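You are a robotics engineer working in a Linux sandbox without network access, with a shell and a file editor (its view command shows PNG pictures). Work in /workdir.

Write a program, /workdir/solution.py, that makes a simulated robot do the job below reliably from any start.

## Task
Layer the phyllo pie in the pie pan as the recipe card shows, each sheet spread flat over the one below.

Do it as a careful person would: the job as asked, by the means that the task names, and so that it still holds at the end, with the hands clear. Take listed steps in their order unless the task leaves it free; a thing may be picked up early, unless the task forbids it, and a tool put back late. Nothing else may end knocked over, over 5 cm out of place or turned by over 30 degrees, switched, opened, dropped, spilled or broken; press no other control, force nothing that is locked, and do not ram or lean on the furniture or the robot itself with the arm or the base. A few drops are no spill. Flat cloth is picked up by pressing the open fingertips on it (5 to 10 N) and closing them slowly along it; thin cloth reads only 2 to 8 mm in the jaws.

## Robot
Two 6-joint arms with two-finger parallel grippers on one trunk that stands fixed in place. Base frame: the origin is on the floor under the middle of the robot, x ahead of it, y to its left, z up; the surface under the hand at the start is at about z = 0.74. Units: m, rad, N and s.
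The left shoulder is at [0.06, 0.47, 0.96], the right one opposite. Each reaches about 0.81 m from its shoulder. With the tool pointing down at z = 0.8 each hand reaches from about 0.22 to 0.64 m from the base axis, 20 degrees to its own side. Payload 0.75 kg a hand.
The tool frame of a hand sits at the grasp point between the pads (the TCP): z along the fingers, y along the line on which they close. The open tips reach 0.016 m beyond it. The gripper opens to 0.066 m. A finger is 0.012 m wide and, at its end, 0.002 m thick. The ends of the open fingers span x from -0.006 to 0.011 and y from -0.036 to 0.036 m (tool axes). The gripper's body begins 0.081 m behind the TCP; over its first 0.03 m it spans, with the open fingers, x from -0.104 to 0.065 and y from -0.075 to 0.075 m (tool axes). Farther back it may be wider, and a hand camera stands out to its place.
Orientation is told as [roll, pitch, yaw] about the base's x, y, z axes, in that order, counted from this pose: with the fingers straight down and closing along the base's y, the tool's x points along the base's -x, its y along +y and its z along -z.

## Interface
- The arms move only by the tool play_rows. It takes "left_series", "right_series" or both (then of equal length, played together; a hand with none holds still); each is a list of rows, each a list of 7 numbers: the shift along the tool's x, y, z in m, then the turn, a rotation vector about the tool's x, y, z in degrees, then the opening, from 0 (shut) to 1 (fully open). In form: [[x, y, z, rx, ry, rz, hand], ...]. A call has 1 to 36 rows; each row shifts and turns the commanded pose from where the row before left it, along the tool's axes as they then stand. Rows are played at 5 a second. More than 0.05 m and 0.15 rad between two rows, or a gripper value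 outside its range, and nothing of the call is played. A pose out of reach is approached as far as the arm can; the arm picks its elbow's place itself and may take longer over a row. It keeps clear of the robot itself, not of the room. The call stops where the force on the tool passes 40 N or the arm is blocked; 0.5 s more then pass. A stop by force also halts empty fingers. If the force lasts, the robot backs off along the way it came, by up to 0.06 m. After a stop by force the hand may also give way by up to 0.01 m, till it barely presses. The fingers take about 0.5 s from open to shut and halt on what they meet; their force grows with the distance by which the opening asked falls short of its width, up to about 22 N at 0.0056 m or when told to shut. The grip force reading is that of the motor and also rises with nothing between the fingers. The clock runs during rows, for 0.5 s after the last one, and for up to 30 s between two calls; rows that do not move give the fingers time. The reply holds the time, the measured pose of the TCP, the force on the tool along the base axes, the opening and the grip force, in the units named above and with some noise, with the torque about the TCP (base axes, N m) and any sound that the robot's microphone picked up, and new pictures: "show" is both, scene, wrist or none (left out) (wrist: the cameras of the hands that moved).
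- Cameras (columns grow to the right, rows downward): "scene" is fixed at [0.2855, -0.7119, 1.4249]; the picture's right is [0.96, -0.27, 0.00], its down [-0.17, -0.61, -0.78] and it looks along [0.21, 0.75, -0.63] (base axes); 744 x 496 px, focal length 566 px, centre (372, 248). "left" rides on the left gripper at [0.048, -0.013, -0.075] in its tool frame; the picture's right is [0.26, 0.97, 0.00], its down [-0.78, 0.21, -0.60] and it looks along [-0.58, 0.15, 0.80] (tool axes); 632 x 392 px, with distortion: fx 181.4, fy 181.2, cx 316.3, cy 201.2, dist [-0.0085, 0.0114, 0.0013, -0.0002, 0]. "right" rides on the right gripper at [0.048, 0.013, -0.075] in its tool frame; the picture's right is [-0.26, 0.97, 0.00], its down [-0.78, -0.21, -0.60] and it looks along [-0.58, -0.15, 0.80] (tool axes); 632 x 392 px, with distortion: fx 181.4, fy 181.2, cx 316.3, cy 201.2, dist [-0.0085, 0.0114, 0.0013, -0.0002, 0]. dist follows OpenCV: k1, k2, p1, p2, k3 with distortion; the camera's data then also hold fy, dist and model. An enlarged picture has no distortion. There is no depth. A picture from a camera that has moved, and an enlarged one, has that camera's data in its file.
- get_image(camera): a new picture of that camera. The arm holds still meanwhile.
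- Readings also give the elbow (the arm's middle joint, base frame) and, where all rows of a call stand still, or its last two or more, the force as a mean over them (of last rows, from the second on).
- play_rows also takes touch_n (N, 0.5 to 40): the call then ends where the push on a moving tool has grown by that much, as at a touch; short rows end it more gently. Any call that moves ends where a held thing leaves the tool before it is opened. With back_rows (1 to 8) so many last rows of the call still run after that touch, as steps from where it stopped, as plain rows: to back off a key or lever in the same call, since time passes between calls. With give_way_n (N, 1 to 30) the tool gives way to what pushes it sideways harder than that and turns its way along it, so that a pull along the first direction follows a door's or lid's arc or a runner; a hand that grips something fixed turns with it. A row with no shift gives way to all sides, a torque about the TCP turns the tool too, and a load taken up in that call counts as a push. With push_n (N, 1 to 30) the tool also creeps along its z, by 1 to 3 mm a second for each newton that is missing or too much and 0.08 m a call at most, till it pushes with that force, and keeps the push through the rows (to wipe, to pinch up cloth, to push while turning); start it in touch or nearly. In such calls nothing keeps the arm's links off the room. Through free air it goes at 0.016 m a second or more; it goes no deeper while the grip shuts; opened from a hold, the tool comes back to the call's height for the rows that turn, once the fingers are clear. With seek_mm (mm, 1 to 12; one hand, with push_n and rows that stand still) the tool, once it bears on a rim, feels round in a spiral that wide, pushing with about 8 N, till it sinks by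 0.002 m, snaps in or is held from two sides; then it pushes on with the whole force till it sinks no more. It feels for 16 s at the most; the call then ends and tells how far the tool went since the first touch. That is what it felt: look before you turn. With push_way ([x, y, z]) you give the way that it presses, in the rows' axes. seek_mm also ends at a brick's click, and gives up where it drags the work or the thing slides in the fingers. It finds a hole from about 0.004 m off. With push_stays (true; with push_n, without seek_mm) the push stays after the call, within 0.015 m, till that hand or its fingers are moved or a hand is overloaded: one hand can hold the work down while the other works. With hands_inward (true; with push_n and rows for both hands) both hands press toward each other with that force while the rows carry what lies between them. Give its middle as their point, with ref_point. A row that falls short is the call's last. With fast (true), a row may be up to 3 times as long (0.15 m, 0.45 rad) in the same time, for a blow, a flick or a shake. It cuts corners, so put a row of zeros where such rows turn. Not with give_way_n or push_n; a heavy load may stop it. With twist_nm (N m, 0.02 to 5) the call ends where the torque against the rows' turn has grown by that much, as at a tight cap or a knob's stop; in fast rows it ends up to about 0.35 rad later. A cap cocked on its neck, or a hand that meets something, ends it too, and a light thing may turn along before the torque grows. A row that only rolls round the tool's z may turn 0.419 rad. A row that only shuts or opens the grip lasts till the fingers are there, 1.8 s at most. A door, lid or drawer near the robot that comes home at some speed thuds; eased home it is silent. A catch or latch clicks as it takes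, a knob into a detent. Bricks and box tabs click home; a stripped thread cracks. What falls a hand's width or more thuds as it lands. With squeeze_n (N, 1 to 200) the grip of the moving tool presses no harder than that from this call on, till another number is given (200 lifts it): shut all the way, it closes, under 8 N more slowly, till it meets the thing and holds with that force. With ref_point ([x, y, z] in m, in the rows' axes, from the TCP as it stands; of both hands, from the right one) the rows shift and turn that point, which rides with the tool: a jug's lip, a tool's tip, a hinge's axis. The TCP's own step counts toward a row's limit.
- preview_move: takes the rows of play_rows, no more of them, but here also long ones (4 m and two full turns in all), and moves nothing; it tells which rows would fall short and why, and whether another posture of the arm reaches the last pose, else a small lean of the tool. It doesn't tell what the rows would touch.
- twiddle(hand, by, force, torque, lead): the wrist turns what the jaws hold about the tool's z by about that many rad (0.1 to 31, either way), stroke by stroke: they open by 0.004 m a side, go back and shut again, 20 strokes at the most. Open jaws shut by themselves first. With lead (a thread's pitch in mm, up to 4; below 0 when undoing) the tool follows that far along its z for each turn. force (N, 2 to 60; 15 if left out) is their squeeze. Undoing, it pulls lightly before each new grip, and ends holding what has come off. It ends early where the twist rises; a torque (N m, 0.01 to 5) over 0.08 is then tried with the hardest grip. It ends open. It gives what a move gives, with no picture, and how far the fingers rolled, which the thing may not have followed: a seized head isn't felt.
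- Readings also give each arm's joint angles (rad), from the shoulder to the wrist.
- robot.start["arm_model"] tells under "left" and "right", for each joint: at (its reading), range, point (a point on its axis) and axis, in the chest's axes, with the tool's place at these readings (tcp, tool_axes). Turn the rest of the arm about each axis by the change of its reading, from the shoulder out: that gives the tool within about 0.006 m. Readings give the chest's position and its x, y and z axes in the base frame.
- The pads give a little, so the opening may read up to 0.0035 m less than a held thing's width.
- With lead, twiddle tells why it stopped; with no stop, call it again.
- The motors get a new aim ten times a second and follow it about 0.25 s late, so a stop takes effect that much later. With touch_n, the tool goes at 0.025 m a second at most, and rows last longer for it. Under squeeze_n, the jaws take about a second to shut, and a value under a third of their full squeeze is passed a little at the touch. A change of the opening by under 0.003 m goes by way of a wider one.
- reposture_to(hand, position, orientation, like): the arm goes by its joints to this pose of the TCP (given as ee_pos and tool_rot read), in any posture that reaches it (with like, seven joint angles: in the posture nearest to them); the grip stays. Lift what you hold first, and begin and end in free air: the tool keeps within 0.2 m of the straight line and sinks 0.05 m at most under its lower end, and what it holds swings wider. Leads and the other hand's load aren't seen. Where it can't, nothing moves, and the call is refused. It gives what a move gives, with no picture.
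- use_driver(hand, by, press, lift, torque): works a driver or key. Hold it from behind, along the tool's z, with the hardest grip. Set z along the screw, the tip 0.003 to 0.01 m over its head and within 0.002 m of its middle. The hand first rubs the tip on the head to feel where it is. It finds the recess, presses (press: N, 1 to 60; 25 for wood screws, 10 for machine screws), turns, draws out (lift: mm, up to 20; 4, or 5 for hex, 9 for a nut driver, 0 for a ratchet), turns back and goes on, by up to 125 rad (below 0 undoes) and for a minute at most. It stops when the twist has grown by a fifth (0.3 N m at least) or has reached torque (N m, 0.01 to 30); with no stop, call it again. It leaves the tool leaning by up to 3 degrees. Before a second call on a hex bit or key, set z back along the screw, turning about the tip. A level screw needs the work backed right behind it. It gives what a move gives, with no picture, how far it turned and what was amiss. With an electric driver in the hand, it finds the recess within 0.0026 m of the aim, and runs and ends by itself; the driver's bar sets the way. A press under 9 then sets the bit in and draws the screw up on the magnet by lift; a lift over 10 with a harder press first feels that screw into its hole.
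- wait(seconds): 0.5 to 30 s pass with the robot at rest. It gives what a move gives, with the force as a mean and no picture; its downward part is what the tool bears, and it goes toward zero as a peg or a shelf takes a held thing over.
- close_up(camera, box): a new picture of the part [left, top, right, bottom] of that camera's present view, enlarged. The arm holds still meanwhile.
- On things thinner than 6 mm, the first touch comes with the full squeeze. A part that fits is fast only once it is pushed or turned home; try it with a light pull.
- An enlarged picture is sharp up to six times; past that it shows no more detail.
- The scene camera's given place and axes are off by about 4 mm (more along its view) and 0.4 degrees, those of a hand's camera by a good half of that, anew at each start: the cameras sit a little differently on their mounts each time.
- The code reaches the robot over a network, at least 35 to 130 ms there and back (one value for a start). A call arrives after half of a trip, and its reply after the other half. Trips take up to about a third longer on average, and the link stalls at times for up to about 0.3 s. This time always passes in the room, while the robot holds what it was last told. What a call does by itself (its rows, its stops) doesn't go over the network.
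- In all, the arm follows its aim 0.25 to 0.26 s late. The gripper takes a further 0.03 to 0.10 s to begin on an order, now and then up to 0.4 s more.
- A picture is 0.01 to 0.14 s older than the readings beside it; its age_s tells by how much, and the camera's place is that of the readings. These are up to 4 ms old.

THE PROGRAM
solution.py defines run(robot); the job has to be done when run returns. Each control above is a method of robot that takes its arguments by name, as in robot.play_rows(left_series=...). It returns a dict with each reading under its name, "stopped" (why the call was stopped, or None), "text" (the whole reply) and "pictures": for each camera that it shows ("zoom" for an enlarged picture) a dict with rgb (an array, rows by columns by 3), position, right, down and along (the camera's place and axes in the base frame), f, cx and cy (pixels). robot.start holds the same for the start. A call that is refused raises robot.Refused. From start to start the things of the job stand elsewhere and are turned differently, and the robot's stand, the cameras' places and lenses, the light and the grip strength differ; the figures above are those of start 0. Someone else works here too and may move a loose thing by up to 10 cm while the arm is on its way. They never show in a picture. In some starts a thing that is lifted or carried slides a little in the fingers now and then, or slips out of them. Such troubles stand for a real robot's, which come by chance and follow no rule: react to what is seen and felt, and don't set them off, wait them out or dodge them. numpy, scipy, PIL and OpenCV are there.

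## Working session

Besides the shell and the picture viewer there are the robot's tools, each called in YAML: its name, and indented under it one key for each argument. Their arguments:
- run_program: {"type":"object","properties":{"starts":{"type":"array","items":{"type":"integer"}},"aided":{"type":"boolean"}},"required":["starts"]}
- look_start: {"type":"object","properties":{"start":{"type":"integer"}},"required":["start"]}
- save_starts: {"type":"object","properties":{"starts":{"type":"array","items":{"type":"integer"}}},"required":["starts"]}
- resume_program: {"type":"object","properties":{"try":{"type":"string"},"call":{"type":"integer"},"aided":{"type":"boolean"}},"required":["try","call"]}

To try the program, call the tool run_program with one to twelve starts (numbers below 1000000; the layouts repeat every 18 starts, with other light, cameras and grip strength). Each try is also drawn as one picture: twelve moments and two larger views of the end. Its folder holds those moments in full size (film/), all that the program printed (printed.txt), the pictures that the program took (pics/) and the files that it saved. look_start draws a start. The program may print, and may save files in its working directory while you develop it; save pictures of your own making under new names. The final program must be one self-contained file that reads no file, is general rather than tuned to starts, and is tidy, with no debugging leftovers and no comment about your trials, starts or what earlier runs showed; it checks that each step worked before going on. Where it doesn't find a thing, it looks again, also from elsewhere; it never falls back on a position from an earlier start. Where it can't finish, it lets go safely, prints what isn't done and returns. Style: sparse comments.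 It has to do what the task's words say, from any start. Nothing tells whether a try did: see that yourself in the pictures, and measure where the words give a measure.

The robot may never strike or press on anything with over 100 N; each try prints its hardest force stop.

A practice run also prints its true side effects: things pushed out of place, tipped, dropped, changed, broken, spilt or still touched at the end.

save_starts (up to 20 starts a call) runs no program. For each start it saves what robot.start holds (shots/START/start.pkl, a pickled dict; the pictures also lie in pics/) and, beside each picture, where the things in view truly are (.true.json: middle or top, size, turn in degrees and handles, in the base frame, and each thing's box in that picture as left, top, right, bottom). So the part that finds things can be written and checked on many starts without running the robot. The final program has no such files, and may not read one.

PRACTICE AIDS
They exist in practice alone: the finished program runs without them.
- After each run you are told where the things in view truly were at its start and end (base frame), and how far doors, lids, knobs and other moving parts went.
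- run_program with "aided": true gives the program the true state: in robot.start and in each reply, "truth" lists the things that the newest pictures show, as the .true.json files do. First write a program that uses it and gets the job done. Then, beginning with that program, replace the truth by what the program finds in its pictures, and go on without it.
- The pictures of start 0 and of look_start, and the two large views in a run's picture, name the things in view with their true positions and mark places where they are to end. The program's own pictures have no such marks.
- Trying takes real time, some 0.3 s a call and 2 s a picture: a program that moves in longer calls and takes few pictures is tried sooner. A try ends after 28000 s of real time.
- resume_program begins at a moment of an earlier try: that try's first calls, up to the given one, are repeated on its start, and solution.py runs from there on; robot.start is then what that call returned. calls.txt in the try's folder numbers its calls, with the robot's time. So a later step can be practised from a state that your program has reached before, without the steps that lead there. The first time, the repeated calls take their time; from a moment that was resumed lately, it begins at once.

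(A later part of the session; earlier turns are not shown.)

```bash
cd /workdir; ls -la . dev; cat dev/lib1.py
```

```text
.:
total 56
drwxr-xr-x  7 agent agent  4096 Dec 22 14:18 .
drwxr-xr-x 22 root  root   4096 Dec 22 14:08 ..
drwxr-xr-x  2 agent agent  4096 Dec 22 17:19 dev
drwxr-xr-x  2 agent agent  4096 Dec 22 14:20 pics
drwxr-xr-x 51 agent agent  4096 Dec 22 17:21 runs
drwxr-xr-x 20 agent agent  4096 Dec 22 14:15 shots
-rw-r--r--  1 agent agent 22304 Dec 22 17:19 solution.py
drwxr-xr-x  3 agent agent  4096 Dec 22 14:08 start0
-rw-r--r--  1 agent agent   904 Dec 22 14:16 tab.py

dev:
total 156
drwxr-xr-x 2 agent agent  4096 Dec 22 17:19 .
drwxr-xr-x 7 agent agent  4096 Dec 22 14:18 ..
-rw-r--r-- 1 agent agent  1602 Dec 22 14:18 e1.py
-rw-r--r-- 1 agent agent   860 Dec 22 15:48 e10.py
-rw-r--r-- 1 agent agent  4760 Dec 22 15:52 e11.py
-rw-r--r-- 1 agent agent  3296 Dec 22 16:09 e12.py
-rw-r--r-- 1 agent agent  2515 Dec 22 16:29 e13.py
-rw-r--r-- 1 agent agent  3638 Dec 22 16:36 e14.py
-rw-r--r-- 1 agent agent  4005 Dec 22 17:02 e15.py
-rw-r--r-- 1 agent agent  2013 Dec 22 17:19 e16.py
-rw-r--r-- 1 agent agent  1180 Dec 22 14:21 e2.py
-rw-r--r-- 1 agent agent   883 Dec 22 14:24 e3.py
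-rw-r--r-- 1 agent agent  2455 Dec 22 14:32 e4.py
-rw-r--r-- 1 agent agent  1764 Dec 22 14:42 e5.py
-rw-r--r-- 1 agent agent   976 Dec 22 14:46 e6.py
-rw-r--r-- 1 agent agent  1863 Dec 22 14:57 e7.py
-rw-r--r-- 1 agent agent  1563 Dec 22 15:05 e8.py
-rw-r--r-- 1 agent agent  1638 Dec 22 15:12 e9.py
-rwxr-xr-x 1 agent agent   147 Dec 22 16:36 lg.sh
-rw-r--r-- 1 agent agent  6767 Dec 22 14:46 lib0.py
-rw-r--r-- 1 agent agent 11634 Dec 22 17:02 lib1.py
-rw-r--r-- 1 agent agent  3510 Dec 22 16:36 lib2.py
-rw-r--r-- 1 agent agent  5147 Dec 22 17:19 lib3.py
-rw-r--r-- 1 agent agent   729 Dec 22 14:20 mont.py
-rw-r--r-- 1 agent agent   820 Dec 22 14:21 ortho.py
-rw-r--r-- 1 agent agent  1005 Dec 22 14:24 t1.py
-rw-r--r-- 1 agent agent  1306 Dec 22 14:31 t2.py
-rw-r--r-- 1 agent agent   672 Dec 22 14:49 t3.py
-rw-r--r-- 1 agent agent   789 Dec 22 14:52 t4.py
-rw-r--r-- 1 agent agent   943 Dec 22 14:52 t5.py
-rw-r--r-- 1 agent agent   924 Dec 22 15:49 t6.py
-rw-r--r-- 1 agent agent  1147 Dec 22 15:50 t7.py
-rw-r--r-- 1 agent agent   668 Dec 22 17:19 t8.py
-rw-r--r-- 1 agent agent   253 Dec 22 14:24 truth.py
import time, pickle
import numpy as np, cv2
from scipy.spatial.transform import Rotation as Rot
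np.set_printoptions(precision=4, suppress=True, linewidth=170)
rad=np.radians; UP=np.array([0,0,1.]); R0 = np.diag([-1., 1., -1.])
def rpy2R(r): return Rot.from_euler('xyz', r).as_matrix() @ R0
def R2rpy(R): return Rot.from_matrix(R @ R0).as_euler('xyz')
def rotv(v): return Rot.from_rotvec(v).as_matrix()
def logR(R): return Rot.from_matrix(R).as_rotvec()
def unit(v): v=np.asarray(v,float); return v/np.linalg.norm(v)
def rz(a): return rotv([0,0,a])
def ee(a): return np.array([np.cos(a),np.sin(a),0.])
norm=np.linalg.norm
SH={'left':np.array([0.06,0.47,0.96]),'right':np.array([0.06,-0.47,0.96])}
L1,L2,L3=0.3059,0.300,0.1997
def ik(h,p,R):
    d=np.asarray(p)-L3*R[:,2]-SH[h]; az=np.arctan2(d[1],d[0]); r=norm(d)
    rr=min(r,L1+L2-1e-4)
    pol=np.arccos(d[2]/r); a1=np.arccos((L1*L1+rr*rr-L2*L2)/(2*L1*rr)); a2=np.arccos((L2*L2+rr*rr-L1*L1)/(2*L2*rr))
    q1=pol-a1-0.197; f=pol+a2
    M=Rot.from_euler('ZY',[az,f]).as_matrix().T@R
    q4,q5,q6=Rot.from_matrix(M).as_euler('ZYZ')
    s=1 if h=='right' else -1
    return np.array([s*az,q1,0,f-q1,s*q4,q5,s*q6]),r
def edge(az,pitch,beta=0.):
    e=ee(az); z=np.cos(pitch)*e-np.sin(pitch)*UP; y=-(np.sin(pitch)*e+np.cos(pitch)*UP)
    return np.column_stack([np.cross(y,z),y,z])@rotv([0,-beta,0])
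def box(x,y,z): return np.array(np.meshgrid(np.linspace(*x,3),np.linspace(*y,7),np.linspace(*z,3))).reshape(3,-1).T
BODY=np.vstack([box((-.02,.025),(-.075,.075),(-.105,-.081)),box((-.104,-.02),(-.025,.025),(-.125,-.081)),box((.03,.065),(-.005,.03),(-.1,-.07)),box((-.03,.03),(-.03,.03),(-.2,-.1)),box((-.015,.03),(-.06,.06),(-.08,-.045))])
def clear(p,R):
    P=p+BODY@R.T; dx=P[:,0]-0.172; dz=P[:,2]-0.83
    d=np.where((dx>0)&(dz>0),np.hypot(dx,dz),np.maximum(dx,dz))
    return d.min(),P[:,2].min()
def tipR(tip,R,w=0.): return np.asarray(tip)-0.016*R[:,2]-R[:,1]*w/2
def reach(h,p,R,m=0.598):
    d=p-L3*R[:,2]-SH[h]; r=norm(d)
    return p-d/r*max(0,r-m)
class Arm:
    def __init__(s,b,h):
        s.b=b; s.h=h; s.sync(); s.open=min(1.,b.last[h+'_width']/0.066)
    def pose(s): return np.array(s.b.last[s.h+'_ee_pos'],float), rpy2R(s.b.last[s.h+'_tool_rot'])
    def width(s): return s.b.last[s.h+'_width']
    def q(s): return np.array(s.b.last[s.h+'_joint angles'])
    def sync(s): s.cmd=s.goal=s.pose(); s.lift=np.zeros(2); s.trim=np.zeros(3)
    def aim(s,p,R,q0,lift):
        q,_=ik(s.h,p,R); S=SH[s.h]; e=ee(q[0]*(1 if s.h=='right' else -1)); n=np.cross(UP,e)
        E=S+L1*(np.sin(q[1]+.197)*e+np.cos(q[1]+.197)*UP); G=p-0.1*R[:,2]
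        band=rad(np.array([3.9*(G-S)@e,4.2*(G-E)@e])).clip(1e-3)*s.b.ff
        lift=np.clip(lift-8*(q-q0)[[1,3]]/band,0,1)
        for C,a in ((E,lift[1]*band[1]),(S,lift[0]*band[0])):
            T=rotv(-a*n); p=C+T@(p-C); R=T@R
        return reach(s.h,p+s.trim,R,0.601),R,q,lift
    def plan(s,wps,step,ang):
        p,R=s.goal; pc,Rc=s.cmd; o=s.open; q,_=ik(s.h,p,R); lift=s.lift; rows=[]; states=[]
        for w in wps:
            p1=p if w[0] is None else np.array(w[0],float); R1=R if w[1] is None else w[1]
            o1=w[2] if len(w)>2 and w[2] is not None else o
            p1=reach(s.h,p1,R1); rv=logR(R.T@R1)
            n=max(1,int(np.ceil(max(norm(p1-p)/step,norm(rv)/ang))),w[3] if len(w)>3 else 1)
            for t in np.arange(1,n+1)/n:
                Rg=R@rotv(rv*t); pg=reach(s.h,p+(p1-p)*t,Rg); og=float(np.clip(o+(o1-o)*t,0,1))
                pn,Rn,q,lift=s.aim(pg,Rg,q,lift)
                d=pn-pc; r=logR(Rc.T@Rn); m=int(np.ceil(max(norm(d)/0.048,norm(r)/0.145,1e-9)))
                for i in range(m):
                    rows.append([float(x) for x in (*(Rc.T@d/m),*np.degrees(r/m),og)]); Rc=Rc@rotv(r/m); pc=pc+d/m
                    states.append(((pg,Rg),(pc,Rc),lift,og))
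            p,R,o=p1,R1,o1
        return rows,states
    def go(s,wps,step=0.025,ang=0.11,tag='',quiet=False,show=None,learn=0.,**kw):
        rows,states=s.plan(wps,step,ang); b=s.b; h=s.h
        for i in range(0,len(rows),36):
            if show and i+36>=len(rows): kw['show']=show
            b.last=b.r.play_rows(**{h+'_series':rows[i:i+36]},**kw); b.note()
            if b.last['stopped']: break
        s.goal,s.cmd,s.lift,s.open=states[-1]
        p,R=s.pose(); e=p-s.goal[0]
        if not quiet: print(f"{tag} {h[0]} t={b.last['clock']:.1f} p={p.round(3)} err={(e*1000).round()} rot={np.degrees(norm(logR(R@s.goal[1].T))):.1f} F={b.last[h+'_ft_force']} w={s.width()} q={np.degrees(s.q()[4:]).round()}")
        if b.last['stopped'] or norm(e)>0.035: s.sync(); print('   resync',str(b.last['stopped'])[:60]); return False
        if learn and norm(e)<0.015:
            t=s.trim-learn*e; s.trim=t*min(1,0.012/max(norm(t),1e-9))
        return True
    def jump(s,p,R,like=None):
        b=s.b; q=ik(s.h,p,R)[0] if like is None else like
        b.last=b.r.reposture_to(hand=s.h,position=[float(x) for x in p],orientation=[float(x) for x in R2rpy(R)],like=[float(x) for x in q]); b.note()
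        s.cmd=s.goal=(np.array(p,float),R); s.lift=np.zeros(2); s.trim=np.zeros(3); pm,Rm=s.pose()
        print(f"jump {s.h[0]} t={b.last['clock']:.1f} err={((pm-p)*1000).round()} rot={np.degrees(norm(logR(R@Rm.T))):.1f} q={np.degrees(s.q()).round()}")
class Bot:
    def __init__(s,robot):
        s.r=robot; s.last=robot.start; s.ff=0.9; s.L=Arm(s,'left'); s.R=Arm(s,'right')
    def note(s):
        ex=[l for l in s.last['text'].split('\n') if not l.startswith(('left_','right_','chest','clock','left joints','right joints','pictures','truth','stops so far'))]
        if ex and 'as was asked' not in ex[0]: print('   MSG',' | '.join(ex)[:300])
def things(rep,name): return [t for t in rep['truth'] if name in t['name']]
def getpan(rep):
    t=things(rep,'pan')[0]; return np.array(t['centre'])*[1,1,0], rad((t['yaw']+180)%180-90)
def sheets(rep): return [np.array(t['own_corners']) for t in things(rep,'sheet')]
def rel(rep,c,y,near,tag=''):
    u=ee(y); v=np.cross(UP,u)
    t=min(things(rep,'sheet'),key=lambda t:norm(np.array(t['own_corners'])[:2].mean(0)-near)); k=np.array(t['own_corners'])-c-0.744*UP
    K=np.c_[k@u,k@v,k[:,2]]; a=K[0]-K[1]; d=K[3]-K[2]
    print('    ',tag,(K*1000).round().astype(int).tolist(),'top %.0f/%.0f bot %.0f/%.0f'%(norm(a)*1e3,np.degrees(np.arctan2(-a[0],a[1])),norm(d)*1e3,np.degrees(np.arctan2(-d[0],d[1]))),'open',t['lies_open'])
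    return K
def pile(rep):
    print('     pile',' | '.join('%s %s %.0f %s'%((k[0]*1e3).round().astype(int),(k[1]*1e3).round().astype(int),np.degrees(np.arctan2(*(k[3]-k[0]+k[2]-k[1])[1::-1])),t['lies_open']) for t in things(rep,'sheet') for k in [np.array(t['own_corners'])]))
PANS=[(.462,-.002),(.414,.084),(.455,-.034),(.516,-.031),(.451,.083),(.472,-.052),(.418,.052),(.434,.039),(.506,-.039),(.492,.047),(.534,.085),(.472,.032),(.4,.123),(.45,.163),(.509,.073),(.444,.071),(.483,.081),(.412,-.073)]
def which(rep): return int(np.argmin(norm(np.array(PANS)-getpan(rep)[0][:2],axis=1)))
import builtins
_f=open('log.txt','w') if __name__!='lib1' else None
def print(*a): builtins.print(*a,file=_f,flush=True) if _f else builtins.print(*a)
def score(K):
    e=[norm(K[i]-K[j])*1e3-n for i,j,n in ((0,1,178),(2,3,178),(0,3,242),(1,2,242),(0,2,300),(1,3,300))]
    d=K[3]-K[0]+K[2]-K[1]
    return 'short %s mid %s yaw %.0f'%(np.round(e).astype(int).tolist(),(K.mean(0)[:2]*1e3).round(),np.degrees(np.arctan2(d[1],d[0])))
def chain(L,mu=0.8,n=9,hmin=0.012):
    out=[]
    for l in np.r_[0,np.linspace(0.008,L-0.005,60)]:
        a=max(mu*l,1e-6); s=L-l; h=np.hypot(s,a)-a
        out.append((l+a*np.arcsinh(s/a),h))
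    out=np.array(out); d=np.r_[0,np.cumsum(norm(np.diff(out,axis=0),axis=1))]; t=np.linspace(0,d[-1],n)
    return np.c_[np.interp(t,d,out[:,0]),np.maximum(hmin,np.interp(t,d,out[:,1]))]
def pinch(b,A,k,w=0.05,F=10,c=-0.089,a=0.03,tilt=3,beta=0,first=True,show=None):
    robot=b.r; d=k[3]-k[0]; y=np.arctan2(d[1],d[0]); K=k[0]*[1,1,0]; u=ee(y); v=np.cross(UP,u)
    R=edge(y,rad(90+tilt),rad(beta)); T=K+(a+w/2)*u+c*v
    if first: A.jump(tipR(T+0.86*UP,R),R)
    A.go([(tipR(T+0.81*UP,R),R,w/0.066),(tipR(T+0.782*UP,R),R)],step=0.02,learn=0.7,quiet=True)
    A.go([(tipR(T+0.76*UP,R),R)],step=0.004,touch_n=4,tag='touch',quiet=True)
    kw=dict(push_n=F,push_way=[float(x) for x in -R.T@UP]) if beta else dict(push_n=F)
    b.last=robot.play_rows(right_series=[[0,0,0,0,0,0,w/0.066]]*4+[[0,0,0,0,0,0,float(w/0.066*(1-j/12))] for j in range(1,13)]+[[0,0,0,0,0,0,0]]*2,**kw); b.note()
    A.sync(); A.open=0
    A.go([(tipR(T+0.82*UP,R),R)],step=0.012,show=show,quiet=True); pile(b.last); print('PINCH',A.width())
    return A.width()>0.0008,T,y
def gbox(x,y,z,s=0.012):
    return np.array(np.meshgrid(*[np.linspace(a,b,max(2,int(abs(b-a)/s)+2)) for a,b in (x,y,z)])).reshape(3,-1).T
HAND=np.vstack([gbox((-.02,.02),(-.075,.075),(-.1,-.071)),gbox((.03,.064),(-.024,.024),(-.094,-.071)),gbox((-.116,-.03),(-.025,.025),(-.138,-.093)),gbox((-.03,.03),(-.03,.03),(-.22,-.1))])
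def body(p,R,w):
    F=[[sx*min(.006+.33*t,.027),sy*(w/2+k*min(.002+.42*t,.026)),.016-t] for t in np.linspace(0,.085,18) for sx in(-1,0,1) for sy in(-1,1) for k in(0,1)]
    return p+np.vstack([HAND,F])@R.T
def gap(P,c,yaw,hx,hy,top):
    Q=(P-c)@rz(yaw); d=np.c_[abs(Q[:,0])-hx,abs(Q[:,1])-hy,P[:,2]-top]
    return (norm(d.clip(0),axis=1)+d.max(1).clip(None,0)).min()
def platform(P): return gap(P,np.array([-0.328,0,0]),0,0.5,2,0.83)
FLIP=np.diag([-1.,-1,1])
import itertools
def tool(az,pitch,beta=0.,dip=0.):
    return edge(az,rad(pitch),rad(beta))@rotv([-rad(dip),0,0])
def both(b,wl,wr,step=0.025,ang=0.11,show=None,tag=''):
    arms=(b.L,b.R); W=[[],[]]; cur=[a.goal for a in arms]
    for pair in zip(wl,wr):
        n=1
        for i,w in enumerate(pair):
            p=cur[i][0] if w[0] is None else w[0]; R=cur[i][1] if w[1] is None else w[1]
            n=max(n,int(np.ceil(max(norm(p-cur[i][0])/step,norm(logR(cur[i][1].T@R))/ang))),w[3] if len(w)>3 else 1); cur[i]=(p,R)
        for i,w in enumerate(pair): W[i].append((w[0],w[1],w[2] if len(w)>2 else None,n))
    P=[a.plan(w,9,9) for a,w in zip(arms,W)]; G=[]
    for rows,states in P:
        g=[]
        for r,s in zip(rows,states):
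            if g and s[0][0] is g[-1][0]: g[-1][1].append(r)
            else: g.append((s[0][0],[r]))
        G.append([x[1] for x in g])
    assert len(G[0])==len(G[1])
    out=[[],[]]
    for pair in zip(*G):
        m=max(map(len,pair))
        for o,g in zip(out,pair): o+=g+[[0.]*6+[g[-1][6]]]*(m-len(g))
    for i in range(0,len(out[0]),36):
        b.last=b.r.play_rows(left_series=out[0][i:i+36],right_series=out[1][i:i+36],**({'show':show} if show and i+36>=len(out[0]) else {})); b.note()
        if b.last['stopped']: break
    o=tag+' t=%.1f'%b.last['clock']
    for a,(rows,states) in zip(arms,P):
        a.goal,a.cmd,a.lift,a.open=states[-1]; e=a.pose()[0]-a.goal[0]
        o+=f" | {a.h[0]} err={(e*1e3).round()} w={a.width()} q={np.degrees(a.q()[4:]).round()}"
        if b.last['stopped'] or norm(e)>0.035: a.sync(); o+=' RESYNC'
    print(o)
def easy(h,p,R,q4=125):
    q,r=ik(h,p,R); return min((0.597-r)/0.01,(np.degrees(q[5])-14)/10,(q4-abs(np.degrees(q[4])))/10,(160-abs(np.degrees(q[6])))/10,(118-np.degrees(q[5]))/10)
def fit(h,cands,poses,obst,tag=''):
    best=None
    for cost,R,name in sorted(cands,key=lambda c:c[0]):
        m=9
        for p,w in poses(R):
            m=min(m,easy(h,p,R))
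            if best and m<=best[0]: break
            m=min(m,obst(body(p,R,w))/0.005)
        if best is None or m>best[0]: best=(m,R,name)
        if m>=0: break
    print('   fit',tag,best[2],round(best[0],2)); return best[1]
```

```bash
cd /workdir; cat dev/lib2.py dev/lib3.py dev/e16.py; cat dev/lg.sh
```

```text
from scipy.optimize import least_squares
def limits(h,p,R):
    q,r=ik(h,p,R); q=np.degrees(q)
    return np.array([(r-0.592)/0.01,(q[1]-64)/4,(10-q[5])/10,(q[5]-115)/10,(abs(q[4])-130)/15,(abs(q[6])-160)/10])
def orient(h,tip,n,d,beta,R0,obst=None,w=0.,wb=1.,wn=1.,tag=None):
    n=unit(n); d=unit(d-n*(d@n)); t=np.cross(n,d); zd=np.cos(rad(beta))*d+np.sin(rad(beta))*t
    def res(x):
        R=rotv(x)@R0; p=tipR(tip,R,w)
        g=[-obst(body(p,R,max(w,0.02)))/0.005] if obst else []
        return np.r_[wn*(R[:,1]+n),wb*(R[:,2]@np.cross(n,zd)),0.05*x,2*np.r_[limits(h,p,R),g].clip(0)]
    s=least_squares(res,np.zeros(3),diff_step=None,max_nfev=40,x_scale=0.2); R=rotv(s.x)@R0
    if tag is not None: print('    ori',tag,'n off %.0f beta %.0f pitch %.0f viol %.1f'%(np.degrees(np.arccos(np.clip(-R[:,1]@n,-1,1))),np.degrees(np.arctan2(R[:,2]@t,R[:,2]@d)),-np.degrees(np.arcsin(R[2,2])),s.fun[7:].max()/2))
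    return R
def slope(e,phi): return np.sin(rad(phi))*e+np.cos(rad(phi))*UP, np.cos(rad(phi))*e-np.sin(rad(phi))*UP
def corners(rep,pc,py,near):
    u=ee(py); v=np.cross(UP,u)
    t=min(things(rep,'sheet'),key=lambda t:norm(np.array(t['own_corners'])[0]-near[0])+norm(np.array(t['own_corners'])[1]-near[1])); k=np.array(t['own_corners'])-pc-0.744*UP
    return np.c_[k@u,k@v,k[:,2]],t['lies_open']
def newest(rep,known):
    return max(things(rep,'sheet'),key=lambda t:min([norm(np.array(t['own_corners'])-k) for k in known]+[9]))
def showk(t,pc,py,tag):
    u=ee(py); v=np.cross(UP,u); k=np.array(t['own_corners'])-pc-0.744*UP; K=np.c_[k@u,k@v,k[:,2]]
    print('   ',tag,' '.join('%d,%d,%d'%tuple(r) for r in (K*1000).round()),'open',t['lies_open'],score(K) if tag=='END' else '')
def psi(t,e):
    k=np.array(t['own_corners']); s=np.cross(UP,e); D=k[3]-k[0]; B=k[1]-k[0]; C=k[2]-k[0]
    return 'D%4.0f/%3.0f B%4.0f/%3.0f C%4.0f,%4.0f'%(np.degrees(np.arctan2(D@e,D@s)),norm(D[:2])*1e3,np.degrees(np.arctan2(B@e,-B@s)),norm(B[:2])*1e3,C@e*1e3,C@s*1e3)
def tilted(az,t): return rz(az)@rotv([0,-rad(t),0])@R0
def wrap(a,p=2*np.pi): return (a+p/2)%p-p/2
def fill(b,t,goal,py):
    B=b.L; c=np.array(t['centre']); yaw=rad(t['yaw']); feta='feta' in t['name']
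    _,azp,tp=min((tl+0.3*abs(d),py-np.pi/2+rad(d),tl) for d in range(0,91,15) for tl in range(0,46,5) if limits('left',goal,tilted(py-np.pi/2+rad(d),tl))[:2].max()<=0 or tl==45 and d==45)
    arm=np.arctan2(c[1]-0.47,c[0]-0.06); az=arm+wrap(yaw+np.pi/2-arm,np.pi if feta else np.pi/2)
    tl=min((abs(x-tp),x) for x in range(0,46,5) if limits('left',c,tilted(az,x)).max()<=0 or x==0)[1]
    R=tilted(az,tl); Rp=tilted(azp,tp); tip=c-0.003*UP+(0.0015*UP if t['tilt'] else 0); at=lambda p,R:p-0.016*R[:,2]+0.003*R[:,2]*[1,1,0]
    print('  fill',t['name'],'tilt',tl,tp,'az',round(np.degrees(az)),round(np.degrees(azp)))
    B.jump(at(tip+0.09*UP,R),R)
    B.go([(at(tip+0.025*UP,R),R,1)],learn=0.7,quiet=True); B.go([(at(tip,R),R)],step=0.008,quiet=True,learn=0.5)
    B.go([(None,None,0,2),(None,None,0,5)],squeeze_n=10,quiet=True)
    B.go([(at(tip+0.1*UP,R),R)],step=0.015,tag='   up')
    B.go([(at(goal+0.1*UP,Rp),Rp),(at(goal+0.03*UP,Rp),Rp)],learn=0.7,quiet=True)
    B.go([(at(goal+0.004*UP,Rp),Rp)],step=0.006,quiet=True)
    B.go([(None,None,min(1,(B.width()+0.014)/0.066),3),(at(goal+0.1*UP,Rp),Rp)],step=0.015,quiet=True)
    b.last={**b.last,**b.r.get_image(camera='scene')}
    x=min(things(b.last,t['name']),key=lambda x:norm(np.array(x['centre'])-goal)); print('   placed',((np.array(x['centre'])-goal)*1e3).round(),x['tilt'])
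def strain(h,p,R):
    q,r=ik(h,p,R); q=np.degrees(q)
    return np.array([(r-0.592)/0.01,(q[1]-65)/4,(14-q[5])/10,(q[5]-119)/6,(abs(q[4])-125)/15,(abs(q[6])-160)/10]),q
def settle(h,tip,want,R0,obst=None,w=0.,prev=None,wt=(1,1,1)):
    def res(x):
        R=rotv(x)@R0; p=tipR(tip,R,w); s,q=strain(h,p,R)
        g=[-obst(body(p,R,w))/0.005 if obst else 0,0 if prev is None else (abs(q[4]-prev[4])-25)/20]
        return np.r_[logR(want.T@R)*wt,2*np.r_[s,g].clip(0)]
    s=least_squares(res,np.zeros(3),max_nfev=30,x_scale=0.2,xtol=1e-3,ftol=1e-3); R=rotv(s.x)@R0
    return R,s.fun
def gripR(e,phi,beta):
    return edge(np.arctan2(e[1],e[0]),rad(phi),rad(beta))
def drag_path(T,y,pc,py,ga,gc,h_d,lam,m0=0.3,m1=0.6,z1=0.744):
    off=np.arctan2(-0.178-gc,0.242-ga); e0=ee(y+off); L=np.hypot(0.242-ga,-0.178-gc)
    e=ee(py+off); end=pc+rz(py)@[ga-0.121,gc+0.089,0]; far=end+L*e
    tilt=lambda X:65-30*np.clip((X/L-0.4)/0.6,0,1)**1.5
    C=chain(L,0.45,40,0.012)[::-1]; span=lambda h:np.interp(h,C[:,1],C[:,0])
    P0=T+(L-lam)*e0; P1=far-lam*e; D=norm(P1-P0); t=np.linspace(0,1,400)[:,None]
    pos=(2*t**3-3*t*t+1)*P0-(t**3-2*t*t+t)*m0*D*e0+(3*t*t-2*t**3)*P1-(t**3-t*t)*m1*D*e
    vel=np.gradient(pos,axis=0); vel/=norm(vel,axis=1)[:,None]; hh=0.05+(h_d-0.05)*np.clip(t/0.25,0,1)
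    H=pos+(span(hh)-lam)*vel+(0.772+(z1-0.772)*np.clip((t-0.3)/0.5,0,1)+hh)*UP
    s=np.r_[0,np.cumsum(norm(np.diff(H,axis=0),axis=1))]; idx=np.searchsorted(s,np.linspace(0,s[-1],int(s[-1]/0.03)+1)).clip(0,399)
    mid=[(H[i],-vel[i],tilt(span(hh[i,0]))) for i in idx]
    down=[(far-span(g)*e+(z1+g)*UP,e,tilt(span(g))) for g in np.linspace(h_d,0.028,6)[1:]]
    return mid[:1],mid[1:],down
def sheet_plan(h,K,y,pc,py,beta,h_d=0.13,extra=0.05,ga=0.021,gc=-0.018,z1=0.744,**kw):
    u=ee(y); v=np.cross(UP,u); W=0.066
    room=lambda P:min(platform(P)-0.02,gap(P,pc,py,0.145,0.1125,0.764)-0.006,P[:,2].min()-0.745)
    board=lambda P:min(room(P),gap(P,K+0.14*u-0.124*v,y,0.115,0.135,0.772))
    over=lambda P:min(platform(P)-0.02,(P[:,2]+0.02*(np.maximum(abs((P-pc)@ee(py))-0.125,abs((P-pc)@ee(py+np.pi/2))-0.095)<0)).min()-0.768)
    at=lambda a,c,z:K+a*u+c*v+z*UP
    def cost(al,p):
        R=tool(y+rad(al),p); v=0
        for tip in (at(0.014,-0.012,0.752)-0.03*ee(y+rad(al)),at(0.014,-0.012,0.752)):
            P=tipR(tip,R,W); v=max(v,strain(h,P,R)[0].max(),-room(body(P,R,W))/0.005)
        return 100*v+abs(p-42)+0.4*abs(al-(-12 if h=='right' else -35)),v,al,p
    _,v1,al,p=min(cost(al,p) for al in range(-70,1,10) for p in range(35,66,5)); R1=tool(y+rad(al),p)
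    T=at(ga,gc,0); up,mid,down=drag_path(T,y,pc,py,ga,gc,h_d,extra,z1=z1,**kw)
    want=tool(y+rad(beta-36),35)
    R3,f=settle(h,T+0.781*UP,want,R1,board,0.04,wt=(0.5,1.5,1)); R=R3; v3=f[3:].max()/2
    az=np.arctan2(-R3[1,1],-R3[0,1]); beta=np.degrees(wrap(az-y))+36+np.degrees(np.arcsin(np.clip(R3[:,2]@ee(az+np.pi/2),-1,1)))
    out=[]; q=strain(h,tipR(T+0.781*UP,R),R)[1]; worst=np.zeros(3); viol=np.zeros(8)
    for part in (up,mid,down):
        o=[]
        for tip,e,phi in part:
            R,f=settle(h,tip,gripR(e,phi,beta),R,over,0.02*(part is down),q,wt=(0.7,1,0.7)); q=strain(h,tipR(tip,R),R)[1]; o.append((tip,R))
            worst=np.maximum(worst,np.degrees(abs(f[:3]/(0.7,1,0.7)))); viol=np.maximum(viol,f[3:]/2)
        out.append(o)
    info='scoop %d,%d v%.1f grip b%.0f p%.0f v%.1f dev %s viol %s'%(al,p,v1,beta,-np.degrees(np.arcsin(R3[2,2])),v3,worst.round().astype(int),{i:round(float(x),1) for i,x in enumerate(viol) if x>0.3})
    return R1,ee(y+rad(al)),R3,out,info
def fill(b,t,goal,py,sq=3):
    B=b.L; c=np.array(t['centre']); yaw=rad(t['yaw']); feta='feta' in t['name']
    _,azp,tp=min((tl+0.3*abs(d),py-np.pi/2+rad(d),tl) for d in range(0,91,15) for tl in range(0,46,5) if strain('left',goal,tilted(py-np.pi/2+rad(d),tl))[0][:2].max()<=0 or tl==45 and d==45)
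    arm=np.arctan2(c[1]-0.47,c[0]-0.06); az=arm+wrap(yaw+np.pi/2-arm,np.pi if feta else np.pi/2)
    tl=min((abs(x-min(tp,30)),x) for x in range(0,46,5) if strain('left',c,tilted(az,x))[0].max()<=0 or x==0)[1]
    R=tilted(az,tl); Rp=tilted(azp,tp); at=lambda p,R:p-0.011*R[:,2]
    B.jump(at(c+0.09*UP,R),R)
    B.go([(at(c+0.05*UP,R),R,1),(at(c+0.018*UP,R),R)],learn=0.7,quiet=True); B.go([(at(c-0.012*UP,R),R)],step=0.003,touch_n=3,quiet=True)
    z=(B.pose()[0]+0.011*R[:,2])[2]-c[2]; B.sync(); B.go([(B.goal[0]+0.002*UP,R),(None,None,None,2)],quiet=True); z2=(B.pose()[0]+0.011*R[:,2])[2]-c[2]
    B.go([(None,None,0,1),(None,None,0,8)],squeeze_n=sq,quiet=True); w0=B.width()
    B.go([(at(c+0.1*UP,R),R)],step=0.015,quiet=True); w1=B.width()
    B.go([(at(goal+0.1*UP,Rp),Rp),(at(goal+0.03*UP,Rp),Rp)],learn=0.7,quiet=True)
    B.go([(at(goal+(0.003+z2)*UP,Rp),Rp)],step=0.006,quiet=True)
    B.go([(None,None,min(1,(t['size'][0]+0.012)/0.066),3),(at(goal+0.1*UP,Rp),Rp)],step=0.015,quiet=True)
    b.last={**b.last,**b.r.get_image(camera='scene')}
    x=min(things(b.last,t['name']),key=lambda x:norm(np.array(x['centre'])-goal)); print('  fill',t['name'][:4],t['tilt'],'tilt',tl,tp,'touch %.1f %.1f'%(z*1e3,z2*1e3),'w',w0,w1,'placed',((np.array(x['centre'])-goal)*1e3).round(),x['tilt'])
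def run(robot):
    b=Bot(robot); n=which(robot.start); pc,py=getpan(robot.start); pu=ee(py); pv=np.cross(UP,pu)
    h='left' if n in (14,16) else 'right'; A=b.L if h=='left' else b.R
    K0=sorted(sheets(robot.start),key=lambda k:-k[0][1])
    for i in range(3):
        if h=='right': b.L.jump(np.array([0.42,0.45,1.03]),tool(rad(-70),45))
        else: b.R.jump(np.array([0.42,-0.48,1.03]),tool(rad(60),60))
        b.last={**b.last,**robot.get_image(camera='scene')}
        k=min(sheets(b.last),key=lambda k:norm(k[0]-K0[i][0])); d=k[3]-k[0]; y=np.arctan2(d[1],d[0]); K=k[0]*[1,1,0]; u=ee(y); v=np.cross(UP,u); W=0.066
        known=[s for s in sheets(b.last) if norm(s-k)>1e-6]
        def tell(tag): showk(newest(b.last,known),pc,py,tag)
        def P(a,c,z,R,w=W): return tipR(K+a*u+c*v+z*UP,R,w)
        R1,ez,R3,(up,mid,down),info=sheet_plan(h,K,y,pc,py,55 if h=='right' else 0,h_d=0.13,z1=0.744+0.005*i); print(info,'moved',((k[0]-K0[i][0])*1e3).round())
        ga,gc=0.021,-0.018; p0=P(0.014,-0.012,0.752,R1)
        A.jump(p0-0.03*ez+0.1*UP,R1)
        A.go([(p0-0.03*ez+0.028*UP,R1,1),(p0-0.03*ez,R1)],step=0.02,learn=0.7,quiet=True)
        A.go([(p0,R1),(P(0.019,-0.013,0.778,R1),R1),(P(ga,gc,0.781,R3,0.04),R3,0.6),(P(ga,gc,0.785,R3,0),R3,0,4),(None,None,0,2)],step=0.008,tag='grip',squeeze_n=200)
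        if A.width()<0.0006: print('MISSED'); pile(b.last)
        go=lambda ps:A.go([(tipR(t,R),R) for t,R in ps],step=0.012,ang=0.07,quiet=True)
        m=len(mid)*2//3
        go(up+mid[:m]); b.last={**b.last,**robot.get_image(camera='scene')}; go(mid[m:]); tell('in'); go(down)
        tip,R=down[-1]; zz=unit(R[:,2]*[1,1,0])
        A.go([(tipR(tip,R,0.02),R,0.3,3),(tipR(tip-0.035*zz+0.005*UP,R,0.02),R),(tipR(tip-0.045*zz+0.12*UP,R,0.02),R)],step=0.012,quiet=True,show='both'); tell('END')
        b.R.jump(np.array([0.42,-0.3,1.03]),tool(rad(30),70))
        if i<2:
            for t,s in zip(things(robot.start,('butter','feta')[i]),(1,-1)): fill(b,t,pc+0.05*s*pu+(0.749+0.011*i)*UP,py)
#!/bin/bash
for d in /workdir/runs/$1_start*; do echo "== $(basename $d)"; grep -v "${2:-fit \|^jump\|^grip}" $d/log.txt | cut -c1-${3:-150}; done
```

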